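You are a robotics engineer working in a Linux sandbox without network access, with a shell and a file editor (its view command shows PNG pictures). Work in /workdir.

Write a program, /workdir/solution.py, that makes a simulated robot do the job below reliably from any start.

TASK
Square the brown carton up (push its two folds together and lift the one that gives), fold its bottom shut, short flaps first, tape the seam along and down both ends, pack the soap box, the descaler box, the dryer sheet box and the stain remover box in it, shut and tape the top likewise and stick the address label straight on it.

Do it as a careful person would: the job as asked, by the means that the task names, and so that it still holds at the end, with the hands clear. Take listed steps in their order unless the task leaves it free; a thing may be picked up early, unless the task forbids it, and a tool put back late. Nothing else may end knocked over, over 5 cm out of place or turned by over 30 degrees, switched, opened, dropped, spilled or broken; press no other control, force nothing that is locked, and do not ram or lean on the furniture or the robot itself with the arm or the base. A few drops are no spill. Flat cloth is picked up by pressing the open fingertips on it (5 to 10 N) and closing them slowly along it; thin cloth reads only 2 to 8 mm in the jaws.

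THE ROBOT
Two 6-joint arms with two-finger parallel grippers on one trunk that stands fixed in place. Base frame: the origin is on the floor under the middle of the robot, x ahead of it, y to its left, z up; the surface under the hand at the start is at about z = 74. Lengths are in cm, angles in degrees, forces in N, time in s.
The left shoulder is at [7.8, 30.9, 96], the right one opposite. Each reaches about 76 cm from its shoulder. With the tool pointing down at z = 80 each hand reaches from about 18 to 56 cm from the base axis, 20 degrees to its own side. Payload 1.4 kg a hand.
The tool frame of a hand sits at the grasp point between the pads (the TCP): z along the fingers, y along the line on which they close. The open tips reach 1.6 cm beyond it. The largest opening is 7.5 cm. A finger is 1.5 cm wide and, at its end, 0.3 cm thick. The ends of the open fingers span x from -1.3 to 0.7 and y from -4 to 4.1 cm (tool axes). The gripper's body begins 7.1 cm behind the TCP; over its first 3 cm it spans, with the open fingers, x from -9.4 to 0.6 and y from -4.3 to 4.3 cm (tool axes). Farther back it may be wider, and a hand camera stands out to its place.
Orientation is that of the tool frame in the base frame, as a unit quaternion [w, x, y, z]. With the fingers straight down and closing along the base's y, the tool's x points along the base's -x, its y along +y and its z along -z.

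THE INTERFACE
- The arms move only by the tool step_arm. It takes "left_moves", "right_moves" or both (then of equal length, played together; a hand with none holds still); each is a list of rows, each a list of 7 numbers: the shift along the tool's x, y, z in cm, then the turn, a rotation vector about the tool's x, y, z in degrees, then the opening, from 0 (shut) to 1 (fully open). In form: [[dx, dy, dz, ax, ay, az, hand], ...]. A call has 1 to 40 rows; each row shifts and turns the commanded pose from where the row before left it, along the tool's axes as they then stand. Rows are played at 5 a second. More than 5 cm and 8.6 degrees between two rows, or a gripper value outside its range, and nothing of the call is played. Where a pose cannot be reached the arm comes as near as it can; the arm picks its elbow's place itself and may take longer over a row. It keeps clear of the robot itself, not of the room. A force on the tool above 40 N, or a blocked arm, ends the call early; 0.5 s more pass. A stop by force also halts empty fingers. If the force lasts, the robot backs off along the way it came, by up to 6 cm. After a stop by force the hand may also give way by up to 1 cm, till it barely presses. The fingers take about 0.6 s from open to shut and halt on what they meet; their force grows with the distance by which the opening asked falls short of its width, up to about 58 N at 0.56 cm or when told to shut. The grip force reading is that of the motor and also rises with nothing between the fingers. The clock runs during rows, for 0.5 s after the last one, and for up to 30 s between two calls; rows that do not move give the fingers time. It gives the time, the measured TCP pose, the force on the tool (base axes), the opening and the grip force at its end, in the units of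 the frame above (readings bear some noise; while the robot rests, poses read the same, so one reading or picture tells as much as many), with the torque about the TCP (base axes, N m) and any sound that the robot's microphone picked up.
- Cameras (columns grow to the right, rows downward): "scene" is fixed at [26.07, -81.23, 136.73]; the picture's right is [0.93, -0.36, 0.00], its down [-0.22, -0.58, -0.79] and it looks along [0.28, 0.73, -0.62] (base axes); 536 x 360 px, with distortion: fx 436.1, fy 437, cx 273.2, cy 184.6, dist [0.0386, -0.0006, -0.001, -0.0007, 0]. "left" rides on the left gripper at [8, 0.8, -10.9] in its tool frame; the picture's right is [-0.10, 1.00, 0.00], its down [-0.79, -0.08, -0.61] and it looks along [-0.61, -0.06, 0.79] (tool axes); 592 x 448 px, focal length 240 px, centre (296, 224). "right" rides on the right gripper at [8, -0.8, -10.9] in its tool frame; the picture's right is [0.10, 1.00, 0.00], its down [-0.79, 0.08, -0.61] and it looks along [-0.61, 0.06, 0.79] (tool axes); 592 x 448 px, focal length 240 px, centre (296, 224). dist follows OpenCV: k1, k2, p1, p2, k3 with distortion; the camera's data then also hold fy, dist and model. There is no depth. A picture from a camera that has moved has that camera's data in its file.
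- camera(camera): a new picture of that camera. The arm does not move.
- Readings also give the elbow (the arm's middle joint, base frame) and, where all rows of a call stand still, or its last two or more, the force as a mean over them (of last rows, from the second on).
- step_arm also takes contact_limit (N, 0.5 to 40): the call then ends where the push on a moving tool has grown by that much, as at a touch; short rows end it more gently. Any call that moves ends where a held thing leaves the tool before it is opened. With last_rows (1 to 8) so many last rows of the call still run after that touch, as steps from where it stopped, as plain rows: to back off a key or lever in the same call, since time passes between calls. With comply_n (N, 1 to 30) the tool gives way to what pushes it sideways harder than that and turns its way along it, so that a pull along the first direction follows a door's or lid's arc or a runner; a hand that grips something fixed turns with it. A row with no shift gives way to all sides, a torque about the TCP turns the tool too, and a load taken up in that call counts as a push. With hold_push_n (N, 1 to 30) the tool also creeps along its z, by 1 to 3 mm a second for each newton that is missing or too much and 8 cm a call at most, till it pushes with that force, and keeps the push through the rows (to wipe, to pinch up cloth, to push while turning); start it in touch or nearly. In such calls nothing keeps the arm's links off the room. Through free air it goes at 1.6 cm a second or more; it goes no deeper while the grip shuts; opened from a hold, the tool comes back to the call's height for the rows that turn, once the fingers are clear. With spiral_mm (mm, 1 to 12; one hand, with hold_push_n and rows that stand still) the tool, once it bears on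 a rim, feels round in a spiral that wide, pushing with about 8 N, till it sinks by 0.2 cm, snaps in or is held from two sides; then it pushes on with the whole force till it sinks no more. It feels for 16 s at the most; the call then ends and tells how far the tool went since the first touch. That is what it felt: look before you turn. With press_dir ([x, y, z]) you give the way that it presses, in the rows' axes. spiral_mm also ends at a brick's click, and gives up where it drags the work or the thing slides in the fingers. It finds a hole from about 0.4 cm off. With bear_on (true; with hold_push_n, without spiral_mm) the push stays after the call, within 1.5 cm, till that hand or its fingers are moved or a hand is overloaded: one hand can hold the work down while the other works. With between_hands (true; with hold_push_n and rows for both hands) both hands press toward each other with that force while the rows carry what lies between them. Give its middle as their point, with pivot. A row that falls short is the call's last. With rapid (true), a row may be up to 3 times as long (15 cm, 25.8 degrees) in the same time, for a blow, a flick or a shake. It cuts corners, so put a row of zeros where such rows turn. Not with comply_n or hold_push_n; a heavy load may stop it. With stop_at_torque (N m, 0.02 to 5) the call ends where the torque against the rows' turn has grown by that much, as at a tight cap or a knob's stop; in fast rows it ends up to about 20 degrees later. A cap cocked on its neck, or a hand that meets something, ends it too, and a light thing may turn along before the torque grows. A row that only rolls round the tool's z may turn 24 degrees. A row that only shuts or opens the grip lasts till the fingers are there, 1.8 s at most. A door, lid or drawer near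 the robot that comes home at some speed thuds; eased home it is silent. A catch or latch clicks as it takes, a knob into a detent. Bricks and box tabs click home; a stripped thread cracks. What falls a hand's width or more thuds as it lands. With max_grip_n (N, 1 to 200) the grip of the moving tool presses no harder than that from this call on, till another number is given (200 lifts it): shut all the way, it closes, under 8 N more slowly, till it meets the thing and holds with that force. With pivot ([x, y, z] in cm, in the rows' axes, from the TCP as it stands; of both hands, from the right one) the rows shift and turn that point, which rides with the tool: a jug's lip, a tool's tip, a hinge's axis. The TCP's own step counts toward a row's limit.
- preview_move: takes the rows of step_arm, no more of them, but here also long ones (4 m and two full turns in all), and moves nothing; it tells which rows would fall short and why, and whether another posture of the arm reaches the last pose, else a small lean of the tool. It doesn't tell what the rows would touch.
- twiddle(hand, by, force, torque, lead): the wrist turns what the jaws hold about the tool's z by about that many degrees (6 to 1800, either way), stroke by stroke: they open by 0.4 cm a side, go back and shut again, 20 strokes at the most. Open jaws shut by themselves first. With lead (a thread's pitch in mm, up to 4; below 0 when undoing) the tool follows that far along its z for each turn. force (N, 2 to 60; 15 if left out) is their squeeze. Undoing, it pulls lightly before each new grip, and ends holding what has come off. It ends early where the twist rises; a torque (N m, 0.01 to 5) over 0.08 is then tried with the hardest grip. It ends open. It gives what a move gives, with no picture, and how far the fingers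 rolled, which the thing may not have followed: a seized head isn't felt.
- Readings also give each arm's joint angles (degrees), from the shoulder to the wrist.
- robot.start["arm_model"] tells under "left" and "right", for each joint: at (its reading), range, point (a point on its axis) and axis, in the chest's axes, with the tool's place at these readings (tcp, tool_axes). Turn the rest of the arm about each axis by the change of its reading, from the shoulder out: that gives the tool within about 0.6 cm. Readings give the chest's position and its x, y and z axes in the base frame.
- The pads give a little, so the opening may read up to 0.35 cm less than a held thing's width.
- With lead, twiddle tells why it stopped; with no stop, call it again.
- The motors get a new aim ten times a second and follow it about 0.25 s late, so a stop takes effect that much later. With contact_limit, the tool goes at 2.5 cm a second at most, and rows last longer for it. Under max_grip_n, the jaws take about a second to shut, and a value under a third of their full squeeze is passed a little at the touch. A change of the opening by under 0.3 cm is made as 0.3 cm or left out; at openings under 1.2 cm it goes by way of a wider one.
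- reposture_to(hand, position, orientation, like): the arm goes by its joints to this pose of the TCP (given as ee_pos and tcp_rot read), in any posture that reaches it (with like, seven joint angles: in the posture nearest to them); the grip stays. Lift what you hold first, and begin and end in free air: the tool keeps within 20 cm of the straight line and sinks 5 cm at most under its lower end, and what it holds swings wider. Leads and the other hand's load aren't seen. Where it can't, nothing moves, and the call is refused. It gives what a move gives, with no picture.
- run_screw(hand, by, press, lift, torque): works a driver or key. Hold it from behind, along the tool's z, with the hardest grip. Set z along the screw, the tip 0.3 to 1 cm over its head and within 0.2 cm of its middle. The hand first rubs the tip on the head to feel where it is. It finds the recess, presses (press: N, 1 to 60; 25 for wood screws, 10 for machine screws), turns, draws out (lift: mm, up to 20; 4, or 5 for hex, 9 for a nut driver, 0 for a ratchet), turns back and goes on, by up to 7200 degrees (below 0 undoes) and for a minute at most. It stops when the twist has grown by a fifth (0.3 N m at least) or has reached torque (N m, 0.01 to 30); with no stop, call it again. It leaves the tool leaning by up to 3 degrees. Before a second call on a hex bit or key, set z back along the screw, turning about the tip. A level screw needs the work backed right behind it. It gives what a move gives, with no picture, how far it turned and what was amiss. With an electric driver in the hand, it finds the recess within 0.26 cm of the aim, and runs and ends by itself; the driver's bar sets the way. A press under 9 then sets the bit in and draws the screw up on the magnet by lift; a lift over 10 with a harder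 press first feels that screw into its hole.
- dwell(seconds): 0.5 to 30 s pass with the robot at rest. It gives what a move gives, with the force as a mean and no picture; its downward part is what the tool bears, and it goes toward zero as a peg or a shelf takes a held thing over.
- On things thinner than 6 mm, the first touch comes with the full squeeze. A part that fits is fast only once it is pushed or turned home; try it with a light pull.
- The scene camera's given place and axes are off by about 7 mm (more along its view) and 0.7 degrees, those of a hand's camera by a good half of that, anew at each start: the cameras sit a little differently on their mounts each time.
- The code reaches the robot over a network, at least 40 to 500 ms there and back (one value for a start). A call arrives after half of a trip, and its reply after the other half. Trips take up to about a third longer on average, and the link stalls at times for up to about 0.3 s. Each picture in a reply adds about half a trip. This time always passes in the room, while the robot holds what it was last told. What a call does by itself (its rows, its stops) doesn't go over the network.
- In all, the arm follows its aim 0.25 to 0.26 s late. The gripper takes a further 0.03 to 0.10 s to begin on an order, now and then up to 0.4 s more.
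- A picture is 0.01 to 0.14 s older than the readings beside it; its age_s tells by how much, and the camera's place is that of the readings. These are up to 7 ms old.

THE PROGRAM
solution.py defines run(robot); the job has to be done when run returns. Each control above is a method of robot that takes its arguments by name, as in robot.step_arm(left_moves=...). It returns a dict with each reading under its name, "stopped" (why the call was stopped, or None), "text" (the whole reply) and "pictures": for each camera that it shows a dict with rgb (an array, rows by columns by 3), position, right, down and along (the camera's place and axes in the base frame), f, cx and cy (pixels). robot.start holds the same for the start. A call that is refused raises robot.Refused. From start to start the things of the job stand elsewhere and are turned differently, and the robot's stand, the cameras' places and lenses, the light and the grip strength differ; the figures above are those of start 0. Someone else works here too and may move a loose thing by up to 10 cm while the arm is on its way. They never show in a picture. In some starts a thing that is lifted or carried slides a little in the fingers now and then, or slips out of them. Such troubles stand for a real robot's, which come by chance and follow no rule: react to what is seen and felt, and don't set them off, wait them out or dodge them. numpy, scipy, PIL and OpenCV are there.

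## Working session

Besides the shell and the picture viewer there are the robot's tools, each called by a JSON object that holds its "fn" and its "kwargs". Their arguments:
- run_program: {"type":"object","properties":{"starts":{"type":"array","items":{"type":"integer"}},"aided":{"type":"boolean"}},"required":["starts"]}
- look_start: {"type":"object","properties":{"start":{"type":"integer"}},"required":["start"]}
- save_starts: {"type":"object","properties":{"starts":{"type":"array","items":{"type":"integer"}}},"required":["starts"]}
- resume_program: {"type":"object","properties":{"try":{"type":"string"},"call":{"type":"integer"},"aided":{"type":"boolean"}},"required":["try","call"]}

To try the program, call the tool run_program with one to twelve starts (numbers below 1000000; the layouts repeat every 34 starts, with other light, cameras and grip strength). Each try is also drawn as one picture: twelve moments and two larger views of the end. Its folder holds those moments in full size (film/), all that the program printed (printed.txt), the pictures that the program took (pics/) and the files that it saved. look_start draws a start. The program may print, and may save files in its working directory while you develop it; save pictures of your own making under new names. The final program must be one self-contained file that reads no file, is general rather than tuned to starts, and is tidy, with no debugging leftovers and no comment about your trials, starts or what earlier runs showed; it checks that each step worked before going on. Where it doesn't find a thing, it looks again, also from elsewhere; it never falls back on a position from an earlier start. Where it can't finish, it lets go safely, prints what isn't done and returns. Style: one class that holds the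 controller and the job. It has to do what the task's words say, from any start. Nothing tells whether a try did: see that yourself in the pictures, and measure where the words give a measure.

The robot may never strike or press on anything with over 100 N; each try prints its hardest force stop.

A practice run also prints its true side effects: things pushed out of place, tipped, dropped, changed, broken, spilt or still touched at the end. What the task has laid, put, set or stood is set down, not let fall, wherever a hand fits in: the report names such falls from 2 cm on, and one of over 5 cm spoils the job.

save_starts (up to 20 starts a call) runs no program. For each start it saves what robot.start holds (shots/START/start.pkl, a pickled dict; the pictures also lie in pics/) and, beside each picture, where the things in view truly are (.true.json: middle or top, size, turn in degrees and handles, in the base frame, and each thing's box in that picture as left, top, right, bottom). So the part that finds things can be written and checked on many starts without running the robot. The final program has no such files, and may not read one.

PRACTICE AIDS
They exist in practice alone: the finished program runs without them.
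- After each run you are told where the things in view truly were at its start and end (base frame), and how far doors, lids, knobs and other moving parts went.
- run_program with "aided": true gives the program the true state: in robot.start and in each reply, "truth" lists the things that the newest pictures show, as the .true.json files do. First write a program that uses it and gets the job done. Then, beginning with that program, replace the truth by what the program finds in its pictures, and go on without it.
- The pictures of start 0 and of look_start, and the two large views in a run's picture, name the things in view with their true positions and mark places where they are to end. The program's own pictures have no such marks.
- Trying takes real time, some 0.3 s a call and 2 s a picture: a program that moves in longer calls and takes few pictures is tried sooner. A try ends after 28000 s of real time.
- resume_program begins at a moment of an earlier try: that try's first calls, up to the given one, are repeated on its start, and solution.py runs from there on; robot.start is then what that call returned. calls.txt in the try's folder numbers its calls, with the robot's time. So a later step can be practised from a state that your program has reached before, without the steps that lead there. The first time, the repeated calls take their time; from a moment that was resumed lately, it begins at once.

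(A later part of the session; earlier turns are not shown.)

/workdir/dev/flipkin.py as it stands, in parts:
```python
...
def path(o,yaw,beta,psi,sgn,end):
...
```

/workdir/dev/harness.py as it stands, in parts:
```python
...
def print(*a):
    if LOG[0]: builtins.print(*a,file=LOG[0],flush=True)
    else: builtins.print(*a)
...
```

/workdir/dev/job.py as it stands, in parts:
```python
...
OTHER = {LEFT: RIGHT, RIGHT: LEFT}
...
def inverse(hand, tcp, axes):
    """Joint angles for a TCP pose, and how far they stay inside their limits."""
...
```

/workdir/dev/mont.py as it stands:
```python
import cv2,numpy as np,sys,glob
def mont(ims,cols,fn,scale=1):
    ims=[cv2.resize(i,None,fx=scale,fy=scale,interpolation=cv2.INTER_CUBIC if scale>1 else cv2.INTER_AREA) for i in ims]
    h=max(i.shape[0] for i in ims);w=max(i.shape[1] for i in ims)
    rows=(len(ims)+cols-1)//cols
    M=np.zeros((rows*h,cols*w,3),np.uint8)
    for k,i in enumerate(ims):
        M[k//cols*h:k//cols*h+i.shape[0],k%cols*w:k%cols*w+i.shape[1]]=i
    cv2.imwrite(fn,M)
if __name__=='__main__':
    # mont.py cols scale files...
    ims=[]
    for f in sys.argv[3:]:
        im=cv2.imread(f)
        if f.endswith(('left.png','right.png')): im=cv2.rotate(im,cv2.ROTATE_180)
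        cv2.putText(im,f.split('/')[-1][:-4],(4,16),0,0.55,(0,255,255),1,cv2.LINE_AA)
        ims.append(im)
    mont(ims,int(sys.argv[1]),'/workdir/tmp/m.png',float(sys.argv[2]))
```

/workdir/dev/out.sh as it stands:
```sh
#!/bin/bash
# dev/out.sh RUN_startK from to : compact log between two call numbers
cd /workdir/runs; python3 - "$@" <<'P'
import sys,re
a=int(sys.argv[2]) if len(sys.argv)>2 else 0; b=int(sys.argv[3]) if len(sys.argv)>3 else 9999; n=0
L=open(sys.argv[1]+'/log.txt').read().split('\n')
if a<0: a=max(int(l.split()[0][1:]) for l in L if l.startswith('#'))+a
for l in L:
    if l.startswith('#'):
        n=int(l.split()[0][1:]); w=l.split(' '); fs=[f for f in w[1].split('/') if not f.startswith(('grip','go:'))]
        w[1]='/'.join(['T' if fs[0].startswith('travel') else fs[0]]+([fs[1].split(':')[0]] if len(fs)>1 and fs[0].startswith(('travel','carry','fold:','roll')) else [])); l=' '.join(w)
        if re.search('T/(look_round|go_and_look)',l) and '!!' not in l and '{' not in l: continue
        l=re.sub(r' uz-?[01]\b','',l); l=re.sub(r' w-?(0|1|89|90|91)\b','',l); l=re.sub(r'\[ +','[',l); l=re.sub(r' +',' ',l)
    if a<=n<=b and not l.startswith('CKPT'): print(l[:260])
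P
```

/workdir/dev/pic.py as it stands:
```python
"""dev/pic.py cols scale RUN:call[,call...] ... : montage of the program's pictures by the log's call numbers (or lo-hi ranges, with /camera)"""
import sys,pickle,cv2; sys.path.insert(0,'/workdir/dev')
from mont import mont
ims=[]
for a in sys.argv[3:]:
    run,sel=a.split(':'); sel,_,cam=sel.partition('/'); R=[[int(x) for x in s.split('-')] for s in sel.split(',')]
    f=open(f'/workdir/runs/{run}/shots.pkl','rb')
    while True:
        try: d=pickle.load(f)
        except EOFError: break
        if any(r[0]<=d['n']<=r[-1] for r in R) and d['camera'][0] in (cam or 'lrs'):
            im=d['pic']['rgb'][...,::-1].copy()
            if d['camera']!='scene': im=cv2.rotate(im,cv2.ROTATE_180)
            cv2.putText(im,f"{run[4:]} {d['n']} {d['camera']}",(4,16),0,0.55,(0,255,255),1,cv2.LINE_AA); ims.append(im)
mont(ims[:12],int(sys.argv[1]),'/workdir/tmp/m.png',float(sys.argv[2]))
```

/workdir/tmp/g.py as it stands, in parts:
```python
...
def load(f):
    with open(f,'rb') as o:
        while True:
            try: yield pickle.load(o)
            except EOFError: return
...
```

```bash
cd /workdir; cat > tmp/tx.py <<'E'
import pickle,re,sys,numpy as np
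sys.path.insert(0,'/workdir/dev')
from job import *
np.set_printoptions(precision=1,suppress=True,linewidth=200)
f=open(f'runs/{sys.argv[1]}/log.pkl','rb'); want=[int(a) for a in sys.argv[2:]]
while True:
    try: n,cmd,err,r=pickle.load(f)
    except EOFError: break
    if n in want:
        print(n,[l[:330] for l in r['text'].split('\n') if not re.match(r'(left|right)_|chest|t:|.*joints allow',l)])
        for h in OTHER: print('   ',h,'cmd',cmd[h][0],inverse(h,*cmd[h][:2])[0],'meas',r[h+'_ee_pos'],r[h+'_joint angles'],r[h+'_force'])
E
python tmp/tx.py 079_start8 631 632 635 636;  python tmp/tx.py 079_start2 657;  python tmp/tx.py 079_start4 503; F='s/ C\[/ [/; s/ sk-?[01] / /; s/roll:[0-9]+.tape_seam//; s/.heard.: //'; dev/out.sh 079_start2 566 603 | sed -E "$F" | cut -c1-115 | paste - -
```

```text
631 []
    left cmd [35.6 -0.5 82.7] [-45.4  25.9 111.5  13.2   2.8   6. ] meas [36.17, -1.25, 85.32] [45.5, 22.7, 0.0, 110.6, 14.0, 87.0, -6.2] [-3.1, 2.4, 11.3]
    right cmd [ 54.4 -24.1 102.9] [ -4.    6.9 119.3 -20.6 -39.1 -21.7] meas [53.22, -24.25, 99.29] [-4.3, 8.4, 0.0, 120.4, -15.7, 50.7, -21.2] [1.4, 0.1, -4.2]
632 ['stops so far: 1, the hardest at 40 N', 'stopped in row 7 (left hand): the force on the tool passed its limit at 40 N (the readings are from after the stop); the commanded pose is now the measured one']
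    left cmd [33.1  2.2 78.5] [-45.2  29.9 114.3  15.    2.7   6.2] meas [36.6, -1.84, 85.45] [45.4, 22.8, 0.0, 111.1, 11.5, 86.5, -6.2] [0.8, -0.3, 0.0]
    right cmd [ 54.4 -24.1 102.9] [ -4.    6.9 119.3 -20.6 -39.1 -21.7] meas [51.94, -24.31, 96.54] [-4.4, 9.4, 0.0, 121.3, -11.2, 51.2, -20.9] [0.8, -1.1, -2.9]
635 ['stops so far: 1, the hardest at 40 N']
    left cmd [36.6 -1.8 85.5] [-45.5  22.9 111.   11.5   3.4   6.1] meas [36.56, -1.81, 85.42] [45.5, 22.8, 0.0, 111.1, 11.5, 86.7, -6.1] [0.0, 0.4, -0.6]
    right cmd [ 52.4 -21.4 102.7] [ -0.1   2.9 124.4 -22.7 -35.9 -17.8] meas [52.03, -21.44, 101.28] [-0.2, 3.7, 0.0, 125.3, -22.0, 53.9, -17.9] [1.1, -0.4, -4.3]
636 ['stops so far: 1, the hardest at 40 N']
    left cmd [36.6 -1.8 85.5] [-45.5  22.9 111.   11.5   3.4   6.1] meas [36.56, -1.81, 85.42] [45.5, 22.8, 0.0, 111.1, 11.6, 86.7, -6.2] [-0.9, 0.3, 0.4]
    right cmd [ 50.5 -21.5 101. ] [ -0.2   0.6 131.  -26.8 -36.  -17.8] meas [50.27, -21.5, 99.61] [-0.3, 1.8, 0.0, 131.6, -26.5, 53.8, -18.0] [1.4, 0.0, -4.0]
657 ['right hand out of reach, approached as far as the arm can: row 4 (row 4: the arm would meet the other arm; short by 0.7 cm and 0.0 degrees)', 'heard: rip']
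    left cmd [43.8 11.4 79.7] [-10.5  58.2  72.1  57.6  50.4  30.3] meas [43.94, 9.9, 85.9] [9.8, 53.8, 0.0, 70.5, 63.2, 30.0, -28.2] [2.0, 0.7, 15.8]
    right cmd [30.1 18.7 96.1] [ 78.7  34.4  93.3  -9.2  51.4 -22.6] meas [31.66, 15.77, 99.58] [77.6, 30.8, 0.0, 94.9, -9.2, 146.9, -33.5] [1.5, -2.6, 6.4]
503 ['left hand out of reach, approached as far as the arm can: row 6 (row 6: the arm would meet the other arm; short by 0.8 cm and 1.0 degrees)']
    left cmd [30.2 -5.1 88.6] [-54.2  12.6 120.7   4.4   2.   -3.3] meas [35.67, -14.58, 86.57] [56.1, 35.2, 0.0, 93.3, 7.8, 90.3, 4.7] [2.4, -2.7, 1.5]
    right cmd [ 38.  -20.   98.8] [ 13.7 -27.7 143.9   3.3 -14.6 -29.5] meas [40.46, -19.92, 103.61] [14.2, -28.6, 0.0, 142.0, -4.5, 77.4, -32.5] [-0.4, -0.6, 5.9]
#568  R[55.5 -21.1 98.5] e3.7 F4 g2.18 [43.4 -9.9 79.2] y129 	#569  R[54.4 -20.3 98.6] e5.4 F8 g2.18 [43.4 -9.9 79.2] y129 {'rip'}
#570  R[53.8 -19.6 99.5] e5.3 F10 g2.18 [43.4 -9.9 79.2] y129 {'rip'}	#571  R[52.3 -17.5 101.2] e5.0 F10 g2.18 [43.4 -9.9 79.2] y129 
#572  R[51.9 -16.9 102.2] e3.7 F4 g2.18 [43.4 -9.9 79.2] y129 {'rip'}	#573  R[50.6 -15.2 104.8] e4.2 F6 g2.18 [43.4 -9.9 79.2] y129 
#574  R[49. -13.5 104.9] e4.0 F4 g2.18 [43.4 -9.9 79.2] y129 	#575  R[48.4 -13.6 103.8] e6.8 F7 g2.18 [43.4 -9.9 79.2] y129 {'rip'}
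#576  R[49.1 -13.5 103.8] e6.8 F6 g2.18 [43.4 -9.9 79.2] y129 	#577  R[48.5 -12.3 103.6] e7.8 F7 g2.18 [43.4 -9.9 79.2] y129 
#578  R[48.1 -11.6 103.6] e7.7 F6 g2.18 [43.4 -9.9 79.2] y129 {'rip'}	#579  R[47.9 -11.2 103.5] e7.6 F7 g2.18 [43.4 -9.9 79.2] y129 
#580  R[46.3 -9.1 103.5] e7.3 F7 g2.18 [43.4 -9.9 79.2] y129 {'rip'}	#581 tape_seam:1533 L[35. 4.9 86.8] e1.2 F3 g0.00 [43.4 -9.9 79.2] y129 
#582 T/tape_seam L[43.9 -0.8 86.8] e1.6 F4 g0.00 [43.4 -9.9 79.2] y129 	#583 tape_seam:1535 L[44.1 -0.6 84.9] e7.1 F17 g0.00 [43.4 -9.9 79.2] y129 
#584  R[41.7 -3.1 102.2] e5.8 F6 g2.18 [43.4 -9.9 79.2] y129 {'rip, rip'}	#585  R[38.2 1.7 100.7] e4.2 F7 g2.18 [43.4 -9.9 79.2] y129 {'rip'}
#586  R[35.2 5.8 99.7] e3.5 F6 g2.18 [43.4 -9.9 79.2] y129 {'rip, rip'}	#587  R[33.5 8.4 99.7] e3.0 F5 g2.18 [43.4 -9.9 79.2] y129 {'rip'}
#588  R[33.3 9.5 100.6] e1.5 F2 g2.18 [43.4 -9.9 79.2] y129 {'rip'}	#589  R[33.1 9. 100.9] e1.1 F2 g2.18 [43.4 -9.9 79.2] y129 
#590  R[33. 7.8 100.9] e1.1 F3 g2.18 [43.4 -9.9 79.2] y129 	#591  R[31.5 9.4 100.8] e1.7 F4 g2.18 [43.4 -9.9 79.2] y129 
#592  R[31.4 9.6 100.3] e1.8 F4 g2.18 [43.4 -9.9 79.2] y129 	#593  R[31.4 9.9 98.4] e1.4 F4 g2.18 [43.4 -9.9 79.2] y129 
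#594  R[31.7 9.2 98.2] e5.2 F9 g2.18 [43.4 -9.9 79.2] y129 {'rip'}	#595  R[31.8 9.2 97.1] e5.2 F9 g2.18 [43.4 -9.9 79.2] y129 {'rip'}
#596  R[31.7 9.3 95.6] e5.3 F8 g2.18 [43.4 -9.9 79.2] y129 {'rip'}	#597  R[31.7 9.3 94.4] e5.3 F8 g2.18 [43.4 -9.9 79.2] y129 {'snap, rip'}
#598  R[31.7 9.6 94.5] e2.0 F6 g2.18 [43.4 -9.9 79.2] y129 	#599  R[30.7 10.7 94.7] e1.5 F4 g2.18 [43.4 -9.9 79.2] y129 
#600  R[26.6 15.9 96.5] e1.6 F4 g2.18 [43.4 -9.9 79.2] y129 {'snap'}	#601  R[28.8 13.1 102.3] e2.2 F4 g2.18 [43.4 -9.9 79.2] y129 
#602  R[35.4 5. 106.6] e2.4 F4 g2.18 [43.4 -9.9 79.2] y129 	#603 tape_seam:1540 L[44.4 5.9 87.3] e2.8 F4 g0.00 [43.2 -2.7 80.3] y129 uz6 
```

```bash
cd /workdir; F='s/ C\[/ [/; s/ sk-?[01] / /; s/roll:[0-9]+.tape_seam//; s/.heard.: //'; for a in "2 536 541" "8 538 543" "4 526 531" "7 554 560"; do set -- $a; echo "-- $1"; dev/out.sh 079_start$1 $2 $3 | sed -E "$F" | cut -c1-115 | paste - - ; done; python tmp/tx.py 079_start2 515 536 537;  python dev/pic.py 3 0.8 079_start2:542-544
```

```text
-- 2
#536  R[32.6 -3.8 106.8] e2.2 F5 g2.18 [41.2 -18.9 79.2] y128 	#537 tape_seam:1540 L[41.5 -2.7 87.2] e2.9 F3 g0.00 [41. -11.5 80.3] y128 uz6 
#538 T/put_gun_down R[43.4 -47. 80.3] e1.8 F4 g2.18 [41. -11.5 80.3] y128 uz6 	#539 lay_gun_down:1427 R[43.4 -47. 75.6] e0.8 F2 g2.18 [41. -11.5 80.3] y128 uz6 
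#540 release_gun:1423 R[43.6 -47. 75.3] e0.6 F1 g7.44 [41. -11.5 80.3] y128 uz6 	#541 release_gun:1424 R[45.6 -45.4 81.8] e0.3 F4 g7.44 [41. -11.5 80.3] y128 uz6 
       tape [whole False	
-- 8
#538  R[25.4 4.6 102.5] e2.1 F6 g2.17 [40.8 -18.3 79.2] y129 	#539  R[31.7 -3.7 106.7] e2.5 F4 g2.17 [40.8 -18.4 79.2] y129 
#540 tape_seam:1540 L[41. -2.8 87.5] e2.7 F5 g0.00 [40.6 -11. 80.5] y129 uz7 	#541 T/put_gun_down R[45.2 -44.6 80.3] e1.6 F7 g2.17 [40.6 -11. 80.5] y129 uz7 
#542 lay_gun_down:1427 R[45.2 -44.2 74.7] e0.3 F1 g2.17 [40.6 -11. 80.5] y129 uz7 	#543 release_gun:1423 R[45.3 -44.3 74.8] e0.2 F1 g7.51 [40.6 -11. 80.5] y129 uz7 
-- 4
#526  R[31.2 -5. 106.8] e2.4 F4 g2.18 [40.1 -20.4 79.2] y127 	#527 tape_seam:1540 L[40.9 -4.3 89. ] e1.2 F1 g0.00 [40.1 -20.4 79.2] y127 
#528 T/put_gun_down R[43.5 -46.3 80.1] e1.9 F6 g2.18 [40.1 -20.4 79.2] y127 	#529 lay_gun_down:1427 R[42.9 -46.5 75.5] e0.7 F2 g2.18 [40.1 -20.4 79.2] y127 
#530 release_gun:1423 R[42.9 -46.4 75.6] e0.8 F2 g7.49 [40.1 -20.4 79.2] y127 	#531 release_gun:1424 R[44.4 -44.6 81.8] e0.4 F3 g7.49 [40.1 -20.4 79.2] y127 
       tape [whole False	
-- 7
#554  R[24.9 3.2 102.4] e1.7 F5 g2.19 [41.4 -19.2 79.2] y129 	#555  R[31.5 -4.7 106.7] e2.2 F4 g2.19 [41.4 -19.2 79.2] y129 
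#556 tape_seam:1540 L[41.8 -4.6 89.1] e1.1 F1 g0.00 [41.4 -19.2 79.2] y129 	#557 T/put_gun_down R[43.5 -45.6 80.5] e1.5 F5 g2.19 [41.4 -19.2 79.2] y129 
#558 lay_gun_down:1427 R[43.5 -45.3 75. ] e0.5 F1 g2.19 [41.4 -19.2 79.2] y129 	#559 release_gun:1423 R[43.6 -45.4 75. ] e0.4 F1 g7.47 [41.4 -19.2 79.2] y129 
#560 release_gun:1424 R[44.6 -43.5 81.4] e0.6 F1 g7.47 [41.4 -19.2 79.2] y129 	       tape [whole True
515 []
    left cmd [39.7 -4.  77.4] [-30.6  59.3  75.   32.8  45.7  -4.1] meas [40.83, -6.67, 85.06] [30.3, 53.5, 0.0, 73.6, 30.3, 33.7, 6.2] [-1.9, 1.1, 18.0]
    right cmd [ 39.  -18.2  98.5] [ 18.9 -23.3 142.1   0.6  -8.5 -27.1] meas [41.55, -18.31, 103.61] [18.2, -24.5, 0.0, 139.9, -6.5, 82.3, -31.2] [0.8, -0.3, 5.2]
536 []
    left cmd [39.7 -4.  77.4] [-30.6  59.3  75.   32.8  45.7  -4.1] meas [40.84, -6.68, 85.07] [30.2, 53.6, 0.0, 73.6, 30.2, 33.3, 6.2] [-0.4, 0.7, 18.2]
    right cmd [ 30.8  -4.6 108.9] [ 66.  -24.2 133.8  -4.8  41.1 -25.2] meas [30.34, -4.56, 106.72] [66.1, -23.5, 0.0, 134.7, -1.6, 129.4, -23.7] [0.0, 0.6, -4.7]
537 []
    left cmd [41.8 -0.8 90.6] [-23.4  45.7  74.2  45.   59.3   5.2] meas [40.93, -0.1, 87.93] [23.6, 48.3, 0.0, 74.2, 48.0, 33.4, -7.2] [0.9, -0.3, -2.8]
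    right cmd [ 30.8  -4.6 108.9] [ 66.  -24.2 133.8  -4.8  41.1 -25.2] meas [30.37, -4.57, 106.73] [66.0, -23.6, 0.0, 134.7, -1.6, 129.3, -23.7] [-0.5, 0.8, -3.5]
```

View /workdir/tmp/m.png

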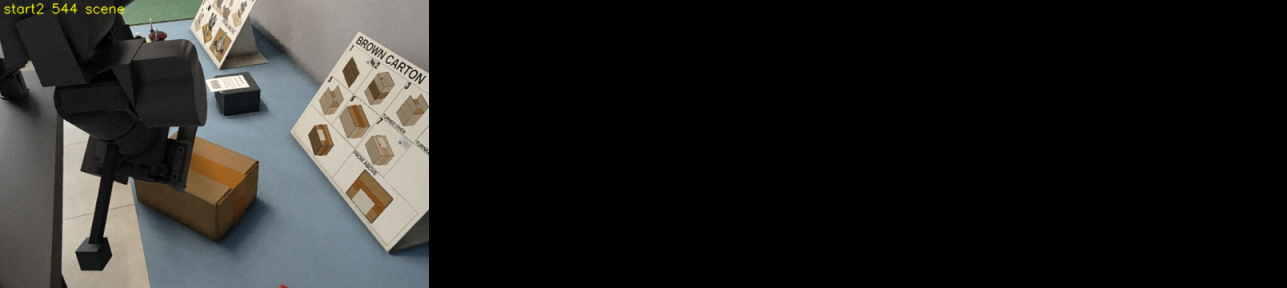

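```bash
cd /workdir; F='s/ C\[/ [/; s/ sk-?[01] / /; s/roll:[0-9]+.tape_seam//; s/.heard.: //'; for a in "5 254 271" "1 495 540"; do set -- $a; echo "-- $1"; dev/out.sh 079_start$1 $2 $3 | sed -E "$F" | cut -c1-135 | paste - - ; done; python tmp/tx.py 079_start5 269 270; for s in 2 7; do grep -A1 -B3 "let_go.*put_in" runs/079_start$s/log.txt | head -5 | sed -E "$F" | cut -c1-150; done
```

```text
-- 5
#257 T/park R[21.9 -55. 99. ] e0.1 F3 g7.50 [38.8 -20. 79.2] y88 	#258 T/take_box L[46.4 29.3 85.7] e1.4 F2 g7.20 [38.8 -20.1 79.2] y88 
   saw soap box moved [-0.3 -0.1  0. ] err [-0.6  0.1  0. ] q0.92	#261 T/take_box L[46. 29.5 82.9] e1.7 F2 g7.20 [38.8 -20. 79.2] y88 
#262 reach:496 L[45.9 29.7 79. ] e1.9 F1 g7.20 [38.8 -20. 79.2] y88 	#263 reach:496 L[46.8 28.6 78.4] e2.1 F1 g7.20 [38.8 -20. 79.2] y88 
#264 reach:496 L[47.1 28.2 78.7] e2.2 F1 g7.20 [38.8 -20. 79.2] y88 	#265 reach:496 L[47.1 28.3 75.7] e2.2 F0 g7.20 [38.8 -20. 79.2] y88 
#266 take_box:1659 L[47. 28.4 75.4] e2.3 F1 g5.07 [38.8 -20. 79.2] y88 	#267 take_box:1660 L[45.6 29.8 81.8] e2.3 F3 g5.07 [38.8 -20. 79.2] y88 
#268 T/move_box L[45.7 1.2 80.5] e3.2 F3 g5.07 [38.8 -20. 79.2] y88 	#269 reach:496 L[45.7 1.4 75.5] e2.4 F4 g4.98 [38.8 -20. 79.2] y88 
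#270 reach:496 L[46.9 0.2 75.5] e2.7 F5 g4.98 [38.8 -20. 79.2] y88 	FAILED pack a move was refused: row 1 steps farther than a row can; nothing moved
	
-- 1
#495 shut_far_flap:1321 R[39.4 -29.3 90.8] e0.5 F2 g0.00 [41.4 -19.3 79.2] y128 ft88 	== tape
       gun way 0:[ 43.5 -52.1 228.1]	#496 T/grasp_gun R[46.3 -45.1 81.8] e0.2 F4 g7.49 [41.4 -19.3 79.2] y128 ft88 
   saw gun moved [ 0.1 -0.2  0.2] err [-1.  -1.1 -0.8] q0.83	#499 reach:496 R[47.9 -43.5 79.8] e0.2 F6 g7.49 [41.4 -19.3 79.2] y128 ft88 
#500 reach:496 R[46.8 -44.5 75.3] e0.5 F2 g7.49 [41.4 -19.4 79.2] y128 ft88 	#501 reach:496 R[46.7 -44.7 75. ] e0.6 F0 g7.49 [41.4 -19.4 79.2] y128 ft88 
#502 grasp_gun:1411 R[46.7 -44.7 74.9] e0.5 F2 g2.18 [41.4 -19.4 79.2] y128 ft88 	#503 bring_gun:1443 R[46.3 -44.4 77.1] e2.4 F4 g2.18 [41.4 -19.4 79.2] y128 ft88 
#504 take_gun:1466 R[46. -44.8 80. ] e1.9 F3 g2.69 [41.4 -19.4 79.2] y128 ft88 	#505 T/take_gun R[46.1 -45.1 82.4] e22.3 F1 g0.00 [41.7 -19.6 79.2] y129 bt80 ft77 {'stopped': 'stopped in row 1 (right hand): the held
#506 T/find_gun R[36.1 -55.2 101.8] e0.2 F4 g7.49 [41.7 -19.6 79.2] y129 bt80 ft77 	       gun way 0:[ 43.2 -51.4 228.3]
#509 T/grasp_gun R[46.2 -44.3 83.8] e0.5 F4 g7.49 [41.7 -19.6 79.2] y129 bt79 ft76 	   saw gun moved [-0.   0.4  0.2] err [-0.8 -1.  -0.5] q0.82
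#512 reach:496 R[47.5 -42.5 79.9] e0.4 F4 g7.49 [41.7 -19.6 79.2] y129 bt79 ft76 	#513 reach:496 R[46.4 -43.5 75.3] e0.4 F0 g7.49 [41.7 -19.6 79.2] y129 bt79 ft76 
#514 grasp_gun:1411 R[46.3 -43.4 75.2] e0.3 F2 g2.18 [41.7 -19.6 79.2] y129 bt78 ft76 	#515 bring_gun:1443 R[46.1 -43.9 77.2] e2.2 F5 g2.18 [41.7 -19.6 79.2] y129 bt78 ft76 
#516 take_gun:1466 R[46.1 -43.9 79.5] e2.4 F5 g2.18 [41.7 -19.6 79.2] y129 bt78 ft76 	#517 T/take_gun R[53.7 -34.6 98.7] e3.1 F5 g2.18 [41.7 -19.6 79.2] y129 bt78 ft75 
   saw carton: moved [ 0.4 -0.   0. ] err [-0.3 -1.3  0.2] yaw -1.7 skew -0.7 flaps [ 93.9 100.1] q0.86	#520  R[52.1 -31.7 98.1] e3.4 F6 g2.18 [41.7 -19.6 79.2] y129 bt77 ft75 
#521  R[49.7 -28.8 96.9] e2.7 F5 g2.18 [38.4 -15.6 79.2] y128 bt77 ft74 	#522  R[50. -28.4 97.3] e2.7 F6 g2.18 [38.4 -15.6 79.2] y128 bt77 ft74 
#523  R[49.9 -27.4 98.9] e2.8 F6 g2.18 [38.4 -15.6 79.2] y128 bt77 ft74 	#524  R[52.7 -31.2 99.3] e3.4 F4 g2.18 [38.4 -15.6 79.2] y128 bt77 ft74 
#525  R[52.4 -31.7 98.7] e3.0 F4 g2.18 [38.4 -15.6 79.2] y128 bt77 ft74 	#526  R[52.2 -31.9 98.3] e3.1 F3 g2.18 [38.4 -15.6 79.2] y128 bt76 ft74 
#527  R[48.4 -27.8 96.4] e2.5 F4 g2.18 [36.5 -13.4 79.2] y127 bt76 ft73 	#528  R[49.2 -27.2 96.5] e2.7 F5 g2.18 [36.5 -13.4 79.2] y127 bt76 ft73 
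#529  R[49.6 -26.8 97. ] e2.6 F5 g2.18 [36.5 -13.4 79.2] y127 bt76 ft73 	#530  R[49.4 -25.9 98.6] e2.7 F5 g2.18 [36.5 -13.4 79.2] y127 bt76 ft73 
#531  R[53. -30.6 99.5] e3.3 F4 g2.18 [36.5 -13.4 79.2] y127 bt76 ft73 	#532  R[52.7 -31.8 98.6] e3.1 F4 g2.18 [36.5 -13.4 79.2] y127 bt76 ft73 
#533  R[52.2 -31.9 98. ] e3.3 F4 g2.18 [36.5 -13.4 79.2] y127 bt76 ft73 	#534  R[47.5 -26.7 95.9] e2.5 F4 g2.18 [34.9 -11.3 79.2] y126 bt76 ft72 
#535  R[48.5 -25.8 96.2] e2.5 F5 g2.18 [34.9 -11.3 79.2] y126 bt76 ft72 	#536  R[48.9 -25.5 96.4] e2.5 F5 g2.18 [34.9 -11.3 79.2] y126 bt76 ft72 
#537  R[48.7 -24.6 98.1] e2.6 F5 g2.18 [34.9 -11.3 79.2] y126 bt76 ft72 	       TROUBLE the tape did not stick
#538 free_hands:1885 L[38.4 -16.3 87.2] e0.2 F3 g3.39 [34.9 -11.3 79.2] y126 bt75 ft71 	#539 free_hands:1886 L[36.4 -13.8 94.2] e1.6 F0 g3.39 [34.7 -11. 79.2] y126 bt52 ft52 lt87 rt87 
#540 T/put_gun_down R[47.6 -46.6 84.6] e1.5 F4 g2.18 [33.8 -8.7 79.2] y131 bt52 ft44 lt87 rt87 	
269 []
    left cmd [47.1 -0.5 77.7] [-37.4  65.3  49.8  53.5   0.1  10.6] meas [45.54, 1.15, 77.24] [37.4, 63.8, 0.0, 53.9, 55.0, 90.9, -11.2] [0.3, -1.1, 4.1]
    right cmd [ 21.6 -53.8 100.3] [-57.1  -0.7  99.3  67.1  -0.7  -0.1] meas [21.48, -53.91, 100.33] [-57.4, -0.4, 0.0, 98.9, 67.5, 89.1, -0.8] [0.1, 0.7, -0.1]
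270 []
    left cmd [48.5 -1.9 78.1] [-37.7  74.8  30.   63.8   0.1  10.3] meas [46.81, -0.05, 77.3] [37.6, 71.1, 0.0, 39.3, 62.6, 90.9, -11.1] [-2.1, 2.4, 4.0]
    right cmd [ 21.6 -53.8 100.3] [-57.1  -0.7  99.3  67.1  -0.7  -0.1] meas [21.48, -53.91, 100.33] [-57.4, -0.4, 0.0, 98.9, 67.5, 89.1, -0.8] [-0.1, 0.7, -0.3]
#295 take_box:1660/put_in:1772/fetch:1753/pack:1800 R[42.6 -1.1 81.9] e0.8 F3 g5.00 [ 40.7 -19.8  79.2] y91 uz-0 w90  
#296 travel:591/put_in:1786/fetch:1753/pack:1800 R[ 40.6 -14.9  95.3] e0.2 F3 g5.00 [ 40.7 -19.8  79.2] y91 uz0 w90  
#297 put_in:1787/fetch:1753/pack:1800 R[ 44.4 -12.6  78.3] e0.8 F3 g5.00 [ 40.7 -19.8  79.2] y91 uz-0 w90  
#298 let_go:1678/put_in:1788/fetch:1753/pack:1800 R[ 44.4 -12.5  78.3] e0.9 F2 g5.90 [ 40.7 -19.8  79.2] y91 uz-0 w90  
#299 put_in:1789/fetch:1753/pack:1800 R[ 40.7 -14.9  95.2] e0.2 F1 g5.90 [ 40.7 -19.8  79.2] y91 uz0 w90  
#312 take_box:1660/put_in:1772/fetch:1753/pack:1800 R[45.7 -1.4 81.9] e0.8 F3 g5.01 [ 38.8 -20.6  79.2] y90 uz-0 w90 sk2  
#313 travel:591/put_in:1786/fetch:1753/pack:1800 R[ 37.1 -15.6  95.4] e0.4 F1 g5.01 [ 38.8 -20.6  79.2] y89 uz0 w90 sk2  
#314 put_in:1787/fetch:1753/pack:1800 R[ 40.9 -13.5  78.1] e0.7 F2 g5.01 [ 38.8 -20.6  79.2] y89 uz-0 w90 sk2  
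#315 let_go:1678/put_in:1788/fetch:1753/pack:1800 R[ 40.9 -13.5  78.1] e0.8 F3 g5.91 [ 38.8 -20.6  79.2] y89 uz-0 w90 sk2  
#316 put_in:1789/fetch:1753/pack:1800 R[ 37.2 -15.6  95.4] e0.4 F0 g5.91 [ 38.8 -20.6  79.2] y89 uz0 w90 sk2  
```

```bash
cd /workdir && ls && wc -l src/*.py dev/*.py
```

```text
dev
pics
runs
shots
solution.py
src
src_073
src_074
src_075
src_077
start0
tmp
tools_mont.py
   151 src/a_base.py
    39 src/b_things.py
   192 src/b_vision.py
   210 src/c_control.py
   316 src/d_vision.py
  1004 src/e_job.py
     3 dev/build.py
    35 dev/calib.py
    24 dev/chroma.py
    27 dev/chroma2.py
   189 dev/ctl.py
    23 dev/ctl0.py
    19 dev/dry.py
    13 dev/ed.py
    18 dev/ev.py
    22 dev/exp_flaps.py
    40 dev/exp_tape1.py
    25 dev/exp_tape2.py
    26 dev/exp_tape3.py
    33 dev/fast.py
    42 dev/fitcol.py
    26 dev/flipkin.py
    35 dev/hand.py
   235 dev/harness.py
  1912 dev/job.py
    62 dev/kin.py
    28 dev/layouts.py
     5 dev/mock.py
    10 dev/mockgun.py
    18 dev/mont.py
    37 dev/nudge.py
    15 dev/pic.py
    21 dev/rollerlog.py
    11 dev/shots.py
    37 dev/tapekin.py
    47 dev/viz.py
    39 dev/vt.py
  4989 total
```

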